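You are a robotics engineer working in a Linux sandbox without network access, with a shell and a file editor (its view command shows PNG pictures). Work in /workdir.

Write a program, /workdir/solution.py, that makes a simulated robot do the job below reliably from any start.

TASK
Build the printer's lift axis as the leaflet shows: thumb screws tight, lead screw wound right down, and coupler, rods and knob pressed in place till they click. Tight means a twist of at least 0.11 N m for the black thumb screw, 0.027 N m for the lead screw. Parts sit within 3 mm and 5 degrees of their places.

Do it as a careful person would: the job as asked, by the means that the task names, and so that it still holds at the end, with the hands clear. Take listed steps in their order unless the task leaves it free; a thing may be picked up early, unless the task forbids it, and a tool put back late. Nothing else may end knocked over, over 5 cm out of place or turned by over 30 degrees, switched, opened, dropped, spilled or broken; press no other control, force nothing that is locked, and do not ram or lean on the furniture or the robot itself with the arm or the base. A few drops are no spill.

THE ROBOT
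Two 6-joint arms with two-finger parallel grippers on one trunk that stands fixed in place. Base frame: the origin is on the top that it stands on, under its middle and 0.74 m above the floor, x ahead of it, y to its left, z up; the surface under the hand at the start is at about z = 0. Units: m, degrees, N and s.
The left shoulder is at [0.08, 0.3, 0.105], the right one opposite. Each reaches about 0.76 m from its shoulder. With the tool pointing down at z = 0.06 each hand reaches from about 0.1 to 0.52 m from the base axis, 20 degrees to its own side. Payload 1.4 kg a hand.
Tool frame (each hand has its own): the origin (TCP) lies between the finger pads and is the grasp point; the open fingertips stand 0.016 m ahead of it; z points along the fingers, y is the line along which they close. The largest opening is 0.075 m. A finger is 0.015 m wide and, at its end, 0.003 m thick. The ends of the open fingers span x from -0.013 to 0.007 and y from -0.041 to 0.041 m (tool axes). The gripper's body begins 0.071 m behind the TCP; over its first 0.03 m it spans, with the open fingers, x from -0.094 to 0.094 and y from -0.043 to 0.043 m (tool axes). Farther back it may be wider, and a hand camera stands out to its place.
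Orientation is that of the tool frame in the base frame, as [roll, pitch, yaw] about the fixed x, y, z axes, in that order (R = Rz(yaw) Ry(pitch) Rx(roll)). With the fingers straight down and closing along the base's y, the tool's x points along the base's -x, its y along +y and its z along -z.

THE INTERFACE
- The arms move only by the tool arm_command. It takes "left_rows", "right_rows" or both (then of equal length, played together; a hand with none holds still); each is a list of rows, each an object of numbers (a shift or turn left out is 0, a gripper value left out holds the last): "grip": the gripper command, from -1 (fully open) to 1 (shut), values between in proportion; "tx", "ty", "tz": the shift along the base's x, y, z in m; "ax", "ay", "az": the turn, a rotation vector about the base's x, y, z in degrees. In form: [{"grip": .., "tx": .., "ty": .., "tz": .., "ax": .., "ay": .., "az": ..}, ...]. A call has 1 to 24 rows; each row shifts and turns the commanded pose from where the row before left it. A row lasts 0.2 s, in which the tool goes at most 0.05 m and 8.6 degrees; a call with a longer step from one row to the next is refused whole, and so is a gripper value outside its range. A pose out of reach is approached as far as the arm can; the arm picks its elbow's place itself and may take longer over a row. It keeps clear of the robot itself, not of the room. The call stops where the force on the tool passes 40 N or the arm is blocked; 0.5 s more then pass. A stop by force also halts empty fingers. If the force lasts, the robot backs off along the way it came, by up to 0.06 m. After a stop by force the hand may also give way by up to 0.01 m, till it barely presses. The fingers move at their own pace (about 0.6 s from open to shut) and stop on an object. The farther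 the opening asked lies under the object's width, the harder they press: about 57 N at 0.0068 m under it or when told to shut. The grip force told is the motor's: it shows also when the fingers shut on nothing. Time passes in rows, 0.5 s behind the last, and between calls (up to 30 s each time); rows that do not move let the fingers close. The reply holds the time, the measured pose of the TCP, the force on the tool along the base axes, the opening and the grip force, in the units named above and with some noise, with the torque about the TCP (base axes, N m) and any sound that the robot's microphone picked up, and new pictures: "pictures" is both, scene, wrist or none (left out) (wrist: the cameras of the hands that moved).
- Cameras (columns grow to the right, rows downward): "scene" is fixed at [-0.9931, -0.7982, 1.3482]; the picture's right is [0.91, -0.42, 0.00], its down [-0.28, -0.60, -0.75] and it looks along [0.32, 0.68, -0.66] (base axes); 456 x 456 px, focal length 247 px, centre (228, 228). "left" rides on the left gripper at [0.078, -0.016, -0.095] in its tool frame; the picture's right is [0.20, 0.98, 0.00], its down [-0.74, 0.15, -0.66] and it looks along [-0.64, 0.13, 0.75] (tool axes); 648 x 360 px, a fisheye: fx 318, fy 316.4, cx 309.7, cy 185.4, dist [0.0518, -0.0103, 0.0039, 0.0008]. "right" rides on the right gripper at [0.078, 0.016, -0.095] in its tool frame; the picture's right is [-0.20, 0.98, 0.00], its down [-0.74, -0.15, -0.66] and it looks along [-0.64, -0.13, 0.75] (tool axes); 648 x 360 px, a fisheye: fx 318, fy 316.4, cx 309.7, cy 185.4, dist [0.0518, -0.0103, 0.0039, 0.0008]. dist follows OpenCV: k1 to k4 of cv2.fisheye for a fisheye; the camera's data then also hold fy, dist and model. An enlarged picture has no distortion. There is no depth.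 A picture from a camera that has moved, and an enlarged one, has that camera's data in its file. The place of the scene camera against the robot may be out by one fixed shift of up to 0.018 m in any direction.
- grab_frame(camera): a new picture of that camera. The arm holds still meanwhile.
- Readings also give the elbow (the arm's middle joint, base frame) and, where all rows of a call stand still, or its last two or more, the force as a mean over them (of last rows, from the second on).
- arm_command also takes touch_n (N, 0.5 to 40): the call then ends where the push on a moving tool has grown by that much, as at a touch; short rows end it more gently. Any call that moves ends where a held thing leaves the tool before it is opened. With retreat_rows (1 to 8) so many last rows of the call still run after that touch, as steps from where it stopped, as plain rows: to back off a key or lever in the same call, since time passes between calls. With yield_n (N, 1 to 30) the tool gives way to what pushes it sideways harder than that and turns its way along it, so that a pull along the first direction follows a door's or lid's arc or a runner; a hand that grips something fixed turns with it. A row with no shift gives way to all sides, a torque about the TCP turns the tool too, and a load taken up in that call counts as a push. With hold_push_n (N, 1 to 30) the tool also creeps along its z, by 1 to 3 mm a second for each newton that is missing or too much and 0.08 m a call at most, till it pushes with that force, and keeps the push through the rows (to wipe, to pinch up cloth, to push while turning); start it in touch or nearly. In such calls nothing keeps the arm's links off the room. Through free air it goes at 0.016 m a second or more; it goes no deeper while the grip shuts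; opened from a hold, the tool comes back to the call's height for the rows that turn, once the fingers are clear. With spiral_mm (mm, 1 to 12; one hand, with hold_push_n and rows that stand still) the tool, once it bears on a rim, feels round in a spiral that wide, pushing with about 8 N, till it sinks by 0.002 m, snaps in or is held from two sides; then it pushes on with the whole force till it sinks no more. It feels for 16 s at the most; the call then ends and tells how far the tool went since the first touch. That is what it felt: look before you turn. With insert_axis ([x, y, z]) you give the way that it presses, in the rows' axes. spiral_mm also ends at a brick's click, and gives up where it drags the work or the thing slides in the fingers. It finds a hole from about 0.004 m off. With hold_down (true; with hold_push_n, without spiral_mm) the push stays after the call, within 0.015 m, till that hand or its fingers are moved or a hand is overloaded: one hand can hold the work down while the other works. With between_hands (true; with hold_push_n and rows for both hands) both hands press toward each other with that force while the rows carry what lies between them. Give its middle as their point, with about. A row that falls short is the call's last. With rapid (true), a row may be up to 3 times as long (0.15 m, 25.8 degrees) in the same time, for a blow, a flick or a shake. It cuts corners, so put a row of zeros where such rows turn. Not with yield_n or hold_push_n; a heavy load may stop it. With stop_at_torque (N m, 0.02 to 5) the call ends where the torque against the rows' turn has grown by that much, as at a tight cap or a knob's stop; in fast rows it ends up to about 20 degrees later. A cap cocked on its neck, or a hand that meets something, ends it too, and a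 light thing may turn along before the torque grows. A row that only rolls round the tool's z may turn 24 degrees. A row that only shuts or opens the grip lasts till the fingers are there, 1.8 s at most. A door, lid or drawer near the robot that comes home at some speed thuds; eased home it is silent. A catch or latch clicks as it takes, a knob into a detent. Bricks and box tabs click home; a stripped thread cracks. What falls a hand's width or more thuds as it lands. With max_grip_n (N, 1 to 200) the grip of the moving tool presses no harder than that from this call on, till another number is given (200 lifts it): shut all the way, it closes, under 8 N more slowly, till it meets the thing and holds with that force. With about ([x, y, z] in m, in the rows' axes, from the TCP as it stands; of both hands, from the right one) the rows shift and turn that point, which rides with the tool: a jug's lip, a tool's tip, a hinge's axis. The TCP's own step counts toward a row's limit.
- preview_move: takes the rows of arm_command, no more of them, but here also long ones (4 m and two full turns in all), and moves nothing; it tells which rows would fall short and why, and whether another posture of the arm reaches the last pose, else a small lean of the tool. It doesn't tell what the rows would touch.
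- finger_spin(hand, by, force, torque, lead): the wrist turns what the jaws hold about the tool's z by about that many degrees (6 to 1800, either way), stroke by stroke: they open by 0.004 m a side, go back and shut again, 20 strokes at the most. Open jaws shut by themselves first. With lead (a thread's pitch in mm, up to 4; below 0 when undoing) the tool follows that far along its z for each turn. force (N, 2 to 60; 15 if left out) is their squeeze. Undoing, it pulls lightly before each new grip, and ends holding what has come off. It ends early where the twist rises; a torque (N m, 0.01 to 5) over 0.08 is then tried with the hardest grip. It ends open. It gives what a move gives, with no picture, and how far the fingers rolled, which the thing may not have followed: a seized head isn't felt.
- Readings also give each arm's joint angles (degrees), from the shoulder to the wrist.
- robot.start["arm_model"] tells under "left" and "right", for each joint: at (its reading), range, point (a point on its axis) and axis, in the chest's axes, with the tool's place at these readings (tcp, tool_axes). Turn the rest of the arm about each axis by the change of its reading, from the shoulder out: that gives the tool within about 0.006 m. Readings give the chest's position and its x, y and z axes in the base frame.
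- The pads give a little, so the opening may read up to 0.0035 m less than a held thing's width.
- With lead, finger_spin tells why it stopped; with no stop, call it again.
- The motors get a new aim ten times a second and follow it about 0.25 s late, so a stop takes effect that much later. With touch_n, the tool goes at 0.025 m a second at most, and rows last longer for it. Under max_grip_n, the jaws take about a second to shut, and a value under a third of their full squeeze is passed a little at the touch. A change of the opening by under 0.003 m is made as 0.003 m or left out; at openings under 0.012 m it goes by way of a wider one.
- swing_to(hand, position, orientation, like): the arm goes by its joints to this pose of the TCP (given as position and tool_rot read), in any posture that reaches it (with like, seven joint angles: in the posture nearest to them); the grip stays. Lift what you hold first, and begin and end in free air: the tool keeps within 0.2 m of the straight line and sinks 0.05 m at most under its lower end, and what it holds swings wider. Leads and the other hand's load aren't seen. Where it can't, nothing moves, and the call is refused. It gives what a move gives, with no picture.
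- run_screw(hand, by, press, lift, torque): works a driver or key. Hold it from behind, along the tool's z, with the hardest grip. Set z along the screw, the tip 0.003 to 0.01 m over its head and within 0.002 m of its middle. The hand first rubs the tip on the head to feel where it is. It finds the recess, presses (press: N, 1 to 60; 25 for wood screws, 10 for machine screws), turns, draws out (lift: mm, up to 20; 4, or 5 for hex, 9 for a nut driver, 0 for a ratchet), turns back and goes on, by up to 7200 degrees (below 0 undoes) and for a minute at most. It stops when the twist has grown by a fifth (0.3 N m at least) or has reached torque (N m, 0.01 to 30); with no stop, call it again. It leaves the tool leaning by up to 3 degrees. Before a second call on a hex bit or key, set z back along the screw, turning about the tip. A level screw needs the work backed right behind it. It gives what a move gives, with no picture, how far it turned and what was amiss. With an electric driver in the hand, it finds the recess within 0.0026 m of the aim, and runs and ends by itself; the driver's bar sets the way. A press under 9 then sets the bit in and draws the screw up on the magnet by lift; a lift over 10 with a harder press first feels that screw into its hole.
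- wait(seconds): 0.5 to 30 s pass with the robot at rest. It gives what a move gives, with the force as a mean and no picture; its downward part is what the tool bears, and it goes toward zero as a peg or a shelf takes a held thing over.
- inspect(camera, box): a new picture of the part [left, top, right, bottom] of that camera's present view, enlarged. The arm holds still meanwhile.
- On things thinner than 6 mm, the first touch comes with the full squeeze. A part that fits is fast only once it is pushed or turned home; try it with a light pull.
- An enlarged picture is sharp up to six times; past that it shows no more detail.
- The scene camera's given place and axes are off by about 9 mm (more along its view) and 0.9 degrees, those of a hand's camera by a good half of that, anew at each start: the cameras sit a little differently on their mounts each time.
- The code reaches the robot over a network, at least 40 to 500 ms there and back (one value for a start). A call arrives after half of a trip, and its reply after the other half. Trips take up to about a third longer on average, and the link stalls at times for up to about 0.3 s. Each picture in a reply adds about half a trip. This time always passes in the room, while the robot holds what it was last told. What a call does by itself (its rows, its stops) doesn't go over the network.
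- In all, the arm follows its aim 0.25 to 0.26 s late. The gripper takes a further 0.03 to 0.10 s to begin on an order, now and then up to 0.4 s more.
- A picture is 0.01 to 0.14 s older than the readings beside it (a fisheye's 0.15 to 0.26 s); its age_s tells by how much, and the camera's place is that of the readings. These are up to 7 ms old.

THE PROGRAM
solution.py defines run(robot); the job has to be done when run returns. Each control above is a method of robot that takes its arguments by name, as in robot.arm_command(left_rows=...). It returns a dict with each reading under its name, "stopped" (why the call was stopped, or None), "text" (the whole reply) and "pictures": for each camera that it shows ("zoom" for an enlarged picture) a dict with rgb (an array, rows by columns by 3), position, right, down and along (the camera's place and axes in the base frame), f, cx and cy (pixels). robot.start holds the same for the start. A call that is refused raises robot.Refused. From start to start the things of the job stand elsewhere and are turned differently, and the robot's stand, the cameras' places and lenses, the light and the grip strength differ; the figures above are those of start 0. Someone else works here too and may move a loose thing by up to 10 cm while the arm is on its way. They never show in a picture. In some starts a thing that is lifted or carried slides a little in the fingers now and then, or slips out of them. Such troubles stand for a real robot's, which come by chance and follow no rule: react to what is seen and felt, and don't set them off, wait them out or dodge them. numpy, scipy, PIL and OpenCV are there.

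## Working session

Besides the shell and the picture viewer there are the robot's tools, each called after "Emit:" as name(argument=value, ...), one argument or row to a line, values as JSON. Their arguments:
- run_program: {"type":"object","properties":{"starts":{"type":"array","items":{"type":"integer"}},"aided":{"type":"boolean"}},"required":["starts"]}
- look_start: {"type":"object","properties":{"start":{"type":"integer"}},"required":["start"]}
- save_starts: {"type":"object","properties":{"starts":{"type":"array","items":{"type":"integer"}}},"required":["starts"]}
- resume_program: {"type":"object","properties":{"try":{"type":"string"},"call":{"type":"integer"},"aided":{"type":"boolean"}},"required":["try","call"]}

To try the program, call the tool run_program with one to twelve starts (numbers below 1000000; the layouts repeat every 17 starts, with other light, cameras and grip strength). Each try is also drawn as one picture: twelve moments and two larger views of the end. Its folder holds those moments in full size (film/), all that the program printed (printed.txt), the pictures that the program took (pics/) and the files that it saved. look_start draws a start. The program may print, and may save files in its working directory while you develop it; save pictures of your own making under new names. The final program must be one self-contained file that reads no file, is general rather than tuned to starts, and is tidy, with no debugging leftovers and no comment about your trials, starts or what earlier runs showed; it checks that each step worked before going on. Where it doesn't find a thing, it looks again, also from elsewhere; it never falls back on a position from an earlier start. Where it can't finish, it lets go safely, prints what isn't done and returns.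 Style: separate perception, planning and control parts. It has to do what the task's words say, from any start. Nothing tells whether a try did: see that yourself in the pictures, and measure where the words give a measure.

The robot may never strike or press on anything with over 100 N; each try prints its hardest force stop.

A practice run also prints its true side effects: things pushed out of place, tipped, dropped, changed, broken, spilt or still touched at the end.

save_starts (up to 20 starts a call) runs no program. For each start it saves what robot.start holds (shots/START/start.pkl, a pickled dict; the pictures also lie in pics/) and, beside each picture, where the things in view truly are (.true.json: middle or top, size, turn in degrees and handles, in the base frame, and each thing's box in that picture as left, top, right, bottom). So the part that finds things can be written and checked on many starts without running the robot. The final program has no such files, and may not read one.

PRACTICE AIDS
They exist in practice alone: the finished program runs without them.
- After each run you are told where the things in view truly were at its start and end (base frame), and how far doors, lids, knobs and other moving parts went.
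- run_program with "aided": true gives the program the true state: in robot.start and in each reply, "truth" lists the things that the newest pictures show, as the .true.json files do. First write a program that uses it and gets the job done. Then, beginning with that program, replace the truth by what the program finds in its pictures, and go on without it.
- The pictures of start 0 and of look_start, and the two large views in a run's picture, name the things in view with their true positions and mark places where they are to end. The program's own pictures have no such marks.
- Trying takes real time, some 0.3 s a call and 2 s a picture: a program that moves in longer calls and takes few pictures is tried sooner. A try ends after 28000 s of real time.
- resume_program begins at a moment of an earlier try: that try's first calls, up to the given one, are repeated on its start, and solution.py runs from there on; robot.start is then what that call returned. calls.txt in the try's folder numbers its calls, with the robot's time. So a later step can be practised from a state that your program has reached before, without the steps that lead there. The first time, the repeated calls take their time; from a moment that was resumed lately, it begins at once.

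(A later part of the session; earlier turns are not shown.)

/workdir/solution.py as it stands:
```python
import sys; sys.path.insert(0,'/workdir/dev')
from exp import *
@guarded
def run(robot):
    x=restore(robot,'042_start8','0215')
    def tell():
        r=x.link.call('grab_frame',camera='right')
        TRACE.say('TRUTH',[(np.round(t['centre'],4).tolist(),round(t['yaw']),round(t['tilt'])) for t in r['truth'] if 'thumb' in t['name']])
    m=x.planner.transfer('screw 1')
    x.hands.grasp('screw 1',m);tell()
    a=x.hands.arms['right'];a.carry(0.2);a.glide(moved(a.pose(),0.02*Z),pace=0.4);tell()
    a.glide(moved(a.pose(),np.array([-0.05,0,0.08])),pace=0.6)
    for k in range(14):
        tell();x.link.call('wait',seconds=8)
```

```bash
cd /workdir && cp dev/harness.py solution.py && cat solution.py && wc -l dev/src/* && cat dev/src/j_find* dev/src/j_job*
```

```text
import sys; sys.path.insert(0,'/workdir/dev')
from exp import *
@guarded
def run(robot):
    x=setup(robot);x.run();TRACE.say('END',note(x))
   137 dev/src/a_geometry.py
   118 dev/src/b_shapes.py
   137 dev/src/b_tparts.py
   172 dev/src/c_robot.py
   266 dev/src/d_edges.py
   173 dev/src/e_belief.py
   312 dev/src/f_eyes.py
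   149 dev/src/f_map.py
   220 dev/src/g_plan.py
   388 dev/src/g_tgrasp.py
   198 dev/src/h_control.py
   453 dev/src/i_skills.py
   262 dev/src/j_find.py
   233 dev/src/j_job.py
  3218 total


# The parts that lie loose on the table, the larger ones first, and where the stand has a hole to fit each of the others.
LOOSE = ('stand', 'carriage', 'top block', 'strap', 'motor', 'knob', 'coupler', 'bushing 1', 'bushing 2', 'sleeve 1', 'sleeve 2')
RACKED = {'rod 1': seat_at(84, 0, 5), 'rod 2': seat_at(42, 0, 5), 'lead screw': seat_at(0, 0, 5),
          'screw 1': seat_at(-42, 0, 9.8), 'screw 2': seat_at(-84, 0, 9.8)}
LOOSE_IN_HOLE = spread([0.4, 0.4, 0.6], [1.3, 1.3, 0.01])
SEATED_DOUBTS = [spread(0.01, 0.01), spread([1.5, 1.5, 8], [3, 3, 4])]


class Finder:
    """Finds the parts: roughly in wide pictures from several places, then exactly in a close one."""

    def __init__(self, hands):
        self.hands, self.belief, self.eyes, self.planner = hands, hands.belief, hands.eyes, hands.planner
        self.sightings, self.disturbed = {hand: [] for hand in HANDS}, set()

    def survey(self):
        """Learns the arms' errors, the places of all parts, and what else stands on the table."""
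        for hand in HANDS:
            self.hands.rise(hand)
        shots = self.look_round()
        if 'foot' not in self.belief.local:
            shots += self.look_round(-12)
        if 'foot' not in self.belief.local:
            raise Setback('the foot is not to be seen')
        for hand in HANDS:
            self.calibrate(hand, 4)
        table = TableMap(self.belief, shots, known=['foot'])
        for name in LOOSE:
            for pose in self.candidates(table, name)[:1]:
                self.belief.put(name, 'base', pose, spread(5, 5))
        tall = [Block(self.belief.pose(name), (0.11, 0.022, 0.18)) for name in self.belief.parts() if name == 'stand']
        self.planner.clutter = [Clutter(TableMap(self.belief, shots, known=self.belief.parts())), *tall]
        for hand in HANDS:
            self.calibrate(hand, 8)
        table = TableMap(self.belief, shots, known=['foot'])
        for name in sorted(set(LOOSE) & set(self.belief.parts()), key=lambda name: -self.belief.pose(name)[1, 3]):
            self.find_among(name, self.candidates(table, name, self.belief.pose(name)[:3, 3]))
        self.empty_stand()
        for again in (False, True):
            if again and not set(SEATS) <= set(self.belief.local):
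                shots = self.look_round()
                table = TableMap(self.belief, shots, known=['foot'])
            for name in SEATS:
                if name not in self.belief.local:
                    self.find_among(name, self.candidates(table, name))
        self.planner.clutter = [Clutter(TableMap(self.belief, shots, known=self.belief.parts()))]
        TRACE('survey', shots=shots)

    def look_round(self, turned=0):
        """Wide pictures of the whole table from high above it."""
        shots = []
        for hand in HANDS[::-1]:
            self.hands.park(OTHER[hand])
            if not self.sightings[hand]:
                self.eyes.measure_fingers(hand)
            for posture in SURVEY_POSTURES:
                self.hands.assume(hand, posture + [turned, 0, 0, 0, 0, 0])
                shots.append(self.eyes.shot(hand))
                if len(self.sightings[hand]) < 8:
                    self.sight_foot(hand, shots[-1].view)
        return shots

    def sight_foot(self, hand, view=None):
        if self.sightings[hand]:
            seen = self.eyes.measure(hand, 'foot', least_support=0.55)
        else:
            seen = self.eyes.spot_foot(hand, view or self.eyes.wide(hand))
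        if seen:
            self.sightings[hand].append(self.belief.true_joints(hand))

    def calibrate(self, hand, count):
        """Looks at the foot from postures unlike those so far, till it has been seen so often."""
        target, tried = apply(self.belief.pose('foot'), 0.02 * Z), list(self.sightings[hand])
        while len(self.sightings[hand]) < count and len(tried) < count + 6:
            self.hands.park(OTHER[hand])
            q, cost = self.planner.lookouts(hand, target, (0.2, 0.26, 0.32, 0.39, 0.46), (40, 52, 64, 76), berth=0.0295)
            if not self.hands.take_post(hand, q, cost - (cdist(q, tried).min(1) / 25 if tried else 0)):
                break
            tried.append(self.belief.true_joints(hand))
            self.sight_foot(hand)

    def rests(self, name):
        """The ways a part may lie: one with flat sides lies as it was laid out till it has gone missing."""
        return resting_poses(name)[:1 if symmetry_of(name) and name not in self.disturbed else None]

    def candidates(self, table, name, near=None, least_merit=0.22):
        """Poses at which the map suggests a part and nothing else is known; parts lie near their kit's foot or stand."""
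        racked = name in RACKED and 'stand' in self.belief.local
        if near is None:
            near = (self.belief.pose('stand') @ RACKED[name] if racked else self.belief.pose('foot'))[:3, 3]
        blocks, found = TRUNK + self.planner.parts(name), []
        for merit, pose in table.candidates(name, self.rests(name), least_merit):
            heart = apply(pose, heart_of(name))
            if min(block.distance(np.array([[*heart[:2], block.pose[2, 3]]]))[0] for block in blocks) > 0.004:
                found.append(((1.5 if racked else 0.5) * norm(heart - near) - merit, pose))
        return [pose for _, pose in sorted(found, key=lambda candidate: candidate[0])]

    def find_among(self, name, poses):
        """Looks closely at the likeliest of some poses, each from up to two places; true when the part is found."""
        for pose in poses[:3]:
            heart, tried = apply(pose, heart_of(name)), []
            for _ in range(2):
                self.belief.put(name, 'base', pose, spread(5, 5))
                hand = self.view_of(heart, tried, (0.17, 0.21, 0.26, 0.32) if reach_of(name) < 0.1 else (0.28, 0.34))
                if hand and (self.recognise(hand, name, pose) or self.glance(hand, name, heart)):
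                    return True
        self.belief.forget(name)
        return False

    def recognise(self, hand, name, pose):
        """Makes sure of a part that is thought to lie at about this pose in a camera's view."""
        yaw = yaw_of(pose) if symmetry_of(name) and lean_of(pose) < 1 else 0.0
        self.belief.put(name, 'base', on_table(*apply(pose, heart_of(name))[:2], yaw), spread([5, 5, 0.3], 0.05))
        before = self.belief.snapshot()
        if self.eyes.identify(hand, name, self.rests(name), 0.72 if kind_of(name) == 'screw' else 0.55):
            if name not in ('coupler', 'lead screw') or self.tell_ends(name):
                return True
        else:
            self.belief.go_back(before)
        self.belief.forget(name)
        return False

    def glance(self, hand, name, near):
        """Looks round a spot for a part that has rolled or been pushed away from it."""
        table = TableMap(self.belief, [self.eyes.shot(hand)], known=self.belief.parts())
        poses = [pose for pose in self.candidates(table, name, near, 0.4) if 0.008 < norm(apply(pose, heart_of(name)) - near) < 0.2]
        return any(self.recognise(hand, name, pose) for pose in poses[:2])

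    def tell_ends(self, name):
        """Tells a coupler's ends apart by its bores and a lead screw's by its thread; true once that is done."""
        tried = []
        for _ in range(3):
            pose = self.belief.pose(name)
            hand = self.view_of(apply(pose, heart_of(name)), tried, (0.15, 0.19, 0.24, 0.3), (22, 32, 42, 54, 70),
                                pose[:3, 2] if name == 'coupler' else None)
            if hand and self.eyes.track([hand], name, resting_doubts(name, pose)):
                as_thought = self.eyes.read_bore(hand, name) if name == 'coupler' else self.eyes.thread_is_low(hand, name)
                if as_thought is False:
                    self.belief.reframe(name, end_for_end(name))
                if as_thought is not None:
                    return True
        return False

    def view_of(self, target, tried, distances, elevations=(42, 54, 66), along=None):
        """Points the handier camera at a spot from a place not yet tried; gives its hand."""
        for hand in sorted(HANDS, key=lambda hand: norm(target - shoulder(hand))):
            self.hands.park(OTHER[hand])
            q, cost = self.planner.lookouts(hand, target, distances, elevations, tried=tried, along=along)
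            if self.hands.take_post(hand, q, cost):
                tried.append(self.belief.pose(camera_of(hand))[:3, 3])
                return hand
        return None

    def empty_stand(self):
        """Finds which parts stand in the stand's holes."""
        if 'stand' not in self.belief.local:
            return
        tried, unsure = [], list(RACKED)
        for _ in range(3):
            hand = self.view_of(apply(self.belief.pose('stand'), 0.1 * Z), tried, (0.28, 0.33, 0.38), (26, 34, 42),
                                self.belief.pose('stand')[:3, 1])
            stand = hand and self.belief.relative(camera_of(hand), 'stand')[0]
            view = hand and self.eyes.close(hand, apply(stand, list(itertools.product((-0.115, 0.115), (-0.025, 0.025), (0, 0.18)))))
            if not view or not self.eyes.measure(hand, 'stand', view):
                continue
            if len(unsure) == len(RACKED):
                self.eyes.orient_stand(hand, view, [RACKED['rod 1'], RACKED['rod 2']])
            for name in list(unsure):
                self.belief.put(name, 'stand', RACKED[name], LOOSE_IN_HOLE)
                seen = self.eyes.measure(hand, name, view)
                if not seen:
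                    self.belief.forget(name)
                if seen or seen is False and kind_of(name) == 'screw':
                    unsure.remove(name)
            if not unsure:
                break

    def sight(self, name, doubts=None):
        """Looks at a part where it should be, from up to three places; gives the hand that saw it, or None."""
        tried, denied = [], 0
        distances = (0.17, 0.21, 0.26, 0.32) if reach_of(name) < 0.08 else (0.26, 0.32, 0.38)
        while len(tried) < 3 and denied < 2:
            pose = self.belief.pose(name)
            hand = self.view_of(apply(pose, heart_of(name)), tried, distances, (22, 34, 46, 58))
            if not hand:
                break
            if self.belief.parent[name] != 'base':
                self.eyes.track([hand], self.belief.parent[name], resting_doubts('foot', np.eye(4)))
            seen = self.eyes.track([hand], name, doubts or resting_doubts(name, pose))
            if seen:
                return hand
            denied += seen is False
        return None

    def gauge(self, name, cameras):
        """Measures how high the lead screw stands by the end of its thread; true once that is done."""
        tried = []
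        for attempt in range(4):
            if attempt:
                cameras = [self.view_of(apply(self.belief.pose(name), THREAD_END * Z), tried, (0.18, 0.23, 0.29), (12, 22, 34))]
            for hand in filter(None, cameras):
                rise = self.eyes.thread_rise(hand, name) if self.eyes.measure(hand, name) else None
                if rise is not None:
                    self.belief.reframe(name, shift(z=rise))
                    return True
        return False

    def refind(self, name):
        """Finds a part that was missed: where it was, with what it stands in, or elsewhere."""
        parent = self.belief.parent.get(name)
        if parent in ('foot', 'stand') and not self.sight(parent):
            self.search(parent)
        fell = parent == 'base' and apply(self.belief.pose(name), corners_of(shape_of(name)))[:, 2].min() > 0.008
        if not parent or fell or not self.sight(name, SEATED_DOUBTS if parent == 'foot' else None):
            self.search(name)

    def search(self, name):
        """Finds a part anew, and with it the parts that it carries."""
        self.disturbed.add(name)
        if name not in self.belief.local:
            return self.scour(name, None, 0.065)
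        last = self.belief.pose(name)
        riders = {rider: self.belief.local[rider] for rider in self.belief.parts() if self.belief.parent[rider] == name}
        tallest = max([0.065] + [apply(pose, top_of(rider))[2] for rider, pose in riders.items()])
        for part in (name, *riders):
            self.belief.forget(part)
        try:
            self.scour(name, apply(last, heart_of(name)) * [1, 1, 0], tallest)
        finally:
            if name in ('foot', 'stand'):
                if name not in self.belief.local:
                    self.belief.put(name, 'base', last, resting_doubts(name, last)[1])
                self.belief.reframe(name, turn(Z, 180 * (self.belief.pose(name)[:3, 0] @ last[:3, 0] < 0)))
            for rider, pose in riders.items():
                self.belief.put(rider, name, pose, LOOSE_IN_HOLE)

    def scour(self, name, last, height):
        """Searches round the place where a part was last, then the whole table; the arms stay above its height."""
        clutter = self.planner.clutter
        try:
            for everywhere in (False, False, True) if last is not None else (True,):
                keep_off = [] if last is None else [Block(shift(*last), (*[0.12 + reach_of(name)] * 2, height), True)]
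                if everywhere:
                    self.planner.clutter = clutter + keep_off + [Block(shift(0.3, 0, 0), (1, 1, 0.065))]
                    shots = self.look_round()
                else:
                    self.planner.clutter, shots, tried = clutter + keep_off, [], []
                    for _ in range(3):
                        hand = self.view_of(last, tried, (0.28, 0.33, 0.4), (50, 62, 74))
                        shots += [self.eyes.shot(hand)] if hand else []
                self.planner.clutter = clutter + keep_off * (height > 0.07)
                poses = self.candidates(TableMap(self.belief, shots, known=self.belief.parts()), name, last) if shots else []
                taken = lambda pose: clutter[0].distance(apply(pose, heart_of(name))[None] * [1, 1, 0])[0] <= 0
                if self.find_among(name, [pose for pose in poses if last is None or not taken(pose)]):
                    if last is None:
                        clutter[0].erase(blocks_of(name, self.belief.pose(name)), 0.02)
                    return
        finally:
            self.planner.clutter = clutter
        raise Setback(f'the {name} is not to be found')


# ======================================================================================
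# The job
# ======================================================================================

TRIES = 14
MISHAPS = (Setback, ArithmeticError, LookupError, ValueError)


class Job:
    """The steps of the leaflet, each checked and tried again after a setback."""

    def __init__(self, robot):
        self.belief = Belief()
        self.link = Link(robot, self.belief)
        self.eyes, self.planner = Eyes(self.link, self.belief), Planner(self.link, self.belief)
        self.hands = Hands(self.link, self.belief, self.eyes, self.planner)
        self.finder = Finder(self.hands)
        self.cameras, self.clicked, self.lost = [], set(), []
        self.steps = [('find the parts', self.finder.survey), ('turn the foot into reach', self.ready_foot)]
        for name in SEATS:
            self.steps.append((f'fit the {name}', self.fit, name))
            if name == 'screw 2':
                self.steps += [('run screw 1 in', self.tighten, 'screw 1', 1), ('tighten screw 2', self.tighten, 'screw 2', 3),
                               ('tighten screw 1', self.tighten, 'screw 1', 3)]
            if name == 'bushing 2':
                self.steps.append(('seat the bushings', self.seat_bushings, 'bushing 1', 'bushing 2'))
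            if name == 'lead screw':
                self.steps.append(('wind the lead screw down', self.wind_down, name))

    def run(self):
        try:
            while self.steps:
                TRACE('step', title=self.steps[0][0], job=self)
                self.persist(*self.steps[0][1:])
                self.steps.pop(0)
            print('The lift axis is built.')
        except MISHAPS as mishap:
            print(f'Stopped, as {mishap}. Not done:', ', '.join(step[0] for step in self.steps))
        self.withdraw()

    # ---- Setbacks

    def persist(self, action, *arguments):
        mishap, self.belief.unlucky = None, {hand: [] for hand in HANDS}
        for attempt in range(TRIES):
            try:
                if mishap:
                    self.recover(mishap, attempt)
                return action(*arguments)
            except MISHAPS as new:
                mishap = new
                TRACE('mishap', error=new)
                for hand in HANDS:
                    self.belief.unlucky[hand].append(self.belief.true_joints(hand))
        raise mishap

    def recover(self, mishap, attempt):
        """Finds what has been dropped or moved, and sets a part down whose grasp does not serve."""
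        for hand in HANDS:
            self.hands.arms[hand].find_aim()
            name = self.hands.dropped(hand)
            if name:
                self.note_fall(name)
                self.hands.open_to(hand, self.hands.hold[hand].width + SPARE_TO_LEAVE)
        if isinstance(mishap, Missing):
            self.lost.append(mishap.name)
        while self.lost:
            self.finder.refind(self.lost[0])
            self.lost = [name for name in self.lost if name != self.lost[0]]
        if isinstance(mishap, BadGrasp) or attempt % 3 == 0:
            for hand in HANDS:
                self.set_down(hand)

    def note_fall(self, name):
        """A part that slips out right above its seat is first looked for there."""
        self.lost.append(name)
        if name in SEATS:
            seat, pose = SEATS[name], self.belief.relative('foot', name)[0]
            if norm((pose - seat.pose)[:2, 3]) < 0.006:
                self.belief.put(name, 'foot', moved(seat.pose, seat.rest * Z), spread([0.7, 0.7, 2], 1))

    def set_down(self, hand):
        name = self.belief.held_by(hand)
        if name:
            self.put(hand, name, self.planner.refuge(hand, name, self.hands.hold[hand]))

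    def withdraw(self):
        """Empties the hands and takes them clear of the work."""
        for action, hand in itertools.product((self.set_down, self.hands.park), HANDS):
            try:
                self.hands.arms[hand].find_aim()
                self.hands.dropped(hand)
                action(hand)
            except MISHAPS as mishap:
                print(f'The {hand} hand is not clear, as {mishap}.')

    # ---- Steps

    def ready_foot(self):
        """Shifts and turns the foot a little where the hands could not reach all seats."""
        hand = self.belief.parent['foot']
        if hand in HANDS:
            self.set_down(hand)
        site, takes = self.planner.foot_site(), self.planner.takes('foot', self.belief.pose('foot'), hold_of('foot'))
        move = site is not None and self.planner.direct('foot', takes, Seat(site, parent='base'))
        TRACE('site', site=site is not None and (site[:2, 3].round(3), round(yaw_of(site))), move=move and move.cost)
        if move:
            self.hands.take('foot', move)
            self.put(move.hand, 'foot', move.seat)
            if not self.finder.sight('foot'):
                raise Missing('foot')

    def fit(self, name):
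        seat = SEATS[name]
        if name not in self.belief.local:
            raise Missing(name)
        if not self.sits(name):
            self.clicked.discard(name)
            self.put(self.fetch(name), name, seat)
            self.check(name)
        if seat.push and name not in self.clicked:
            self.work_on(name)
            self.check(name)
            if name not in self.clicked:
                raise Setback(f'the {name} does not click')

    def sits(self, name):
        """Whether a part lies on its seat as it should before it is pressed or wound."""
        if self.belief.parent[name] != 'foot':
            return False
        off, angle = self.planner.misfit(name)
        loose = name not in self.clicked and SEATS[name].rest > 0
        return norm(off[:2]) < 0.003 + 0.004 * loose and -0.004 < off[2] < 0.003 + SEATS[name].rest * loose and angle < 4 + 3 * loose

    def check(self, name):
        seen = (kind_of(name) == 'bushing' and self.has_sunk(name) or self.eyes.track(self.cameras, name, SEATED_DOUBTS)
                or self.finder.sight(name, SEATED_DOUBTS))
        TRACE('check', name=name, seen=seen, off=self.planner.misfit(name)[0] * 1e3, angle=self.planner.misfit(name)[1])
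        if not seen:
            raise Missing(name)
        if name == 'coupler' and name not in self.clicked:
            self.finder.tell_ends(name)
        if not self.sits(name):
            raise Setback(f'the {name} does not sit in its place')

    def has_sunk(self, name):
        """Whether a part is seen right down in its seat."""
        before = self.belief.snapshot()
        self.belief.put(name, 'foot', SEATS[name].pose, spread(0.8, [1, 1, 0.01]))
        if self.eyes.track(self.cameras, name, SEATED_DOUBTS[:1]):
            return True
        self.belief.go_back(before)
        return False

    def fetch(self, name):
        """Gets a part into a hand that can bring it to its seat; gives that hand."""
        for _ in range(4):
            if self.belief.parent[name] in HANDS:
                return self.belief.parent[name]
            move = self.planner.handier(name)
            part, move = (name, move) if move else self.planner.clearing(name) or (name, None)
            if move is None:
                raise Missing(name)
            TRACE('move', name=part, hand=move.hand, cost=move.cost, tilt=180 - lean_of(move.grasp), pinch=apply(move.grasp, PINCH), relay=move.seat is not SEATS[name] and move.seat.pose[:3, 3].round(3).tolist())
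            self.hands.take(part, move)
            if move.seat is not SEATS[name]:
                self.put(move.hand, part, move.seat)
        raise Setback(f'the {name} does not come into a good grasp')

    def put(self, hand, name, seat):
        fitting = Fitting(self.hands, hand, name, seat)
        fitting.arrive()
        fitting.lower()
        self.finish(fitting)

    def work_on(self, name):
        """Takes hold of a part on its seat, to press or stir it."""
        move = self.planner.pressing(name, SEATS[name])
        if move is None:
            raise Setback(f'no hand can take hold of the {name}')
        TRACE('pressing', name=name, hand=move.hand, cost=move.cost, tilt=180 - lean_of(move.grasp), pinch=apply(move.grasp, PINCH))
        self.hands.grasp(name, move)
        self.finish(Fitting(self.hands, move.hand, name, SEATS[name], in_place=True), stir=not SEATS[name].push)

    def finish(self, fitting, stir=False):
        try:
            if stir:
                fitting.stir()
            if fitting.seat.push:
                fitting.press()
        finally:
            if fitting.seat.push and fitting.clicked():
                self.clicked.add(fitting.name)
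            self.cameras = fitting.cameras
            fitting.release()

    def tighten(self, name, stops):
        self.fit(name)
        with Winding(self.hands, name) as winding:
            winding.till_stopped(stops)
        self.cameras = winding.cameras
        self.belief.loosen(name, spread([0.1, 0.1, 1.5], 0.1))
        self.check(name)
        if winding.height() > 0.002:
            raise Setback(f'the {name} has stopped short of the strap')

    def seat_bushings(self, *names):
        """A bushing that has come to lie on the rim of its hole drops in when the carriage is stirred."""
        for _ in range(3):
            for name in names:
                self.fit(name)
            if all(self.planner.misfit(name)[0][2] < 0.003 for name in names):
                return
            self.work_on('carriage')
            for name in names:
                self.check(name)
        raise Setback('a bushing does not drop into the carriage')

    def wind_down(self, name):
        self.fit(name)
        with Winding(self.hands, name) as winding:
            winding.till_slipping()
        if not self.finder.gauge(name, winding.cameras[::-1]):
            raise Setback(f'the thread of the {name} is not to be seen')
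        if winding.height() > 0.003:
            raise Setback(f'the {name} has stopped short of its place')
        self.belief.put(name, 'foot', SEATS[name].pose, spread(0.3, 0.1))


def run(robot):
    Job(robot).run()
```

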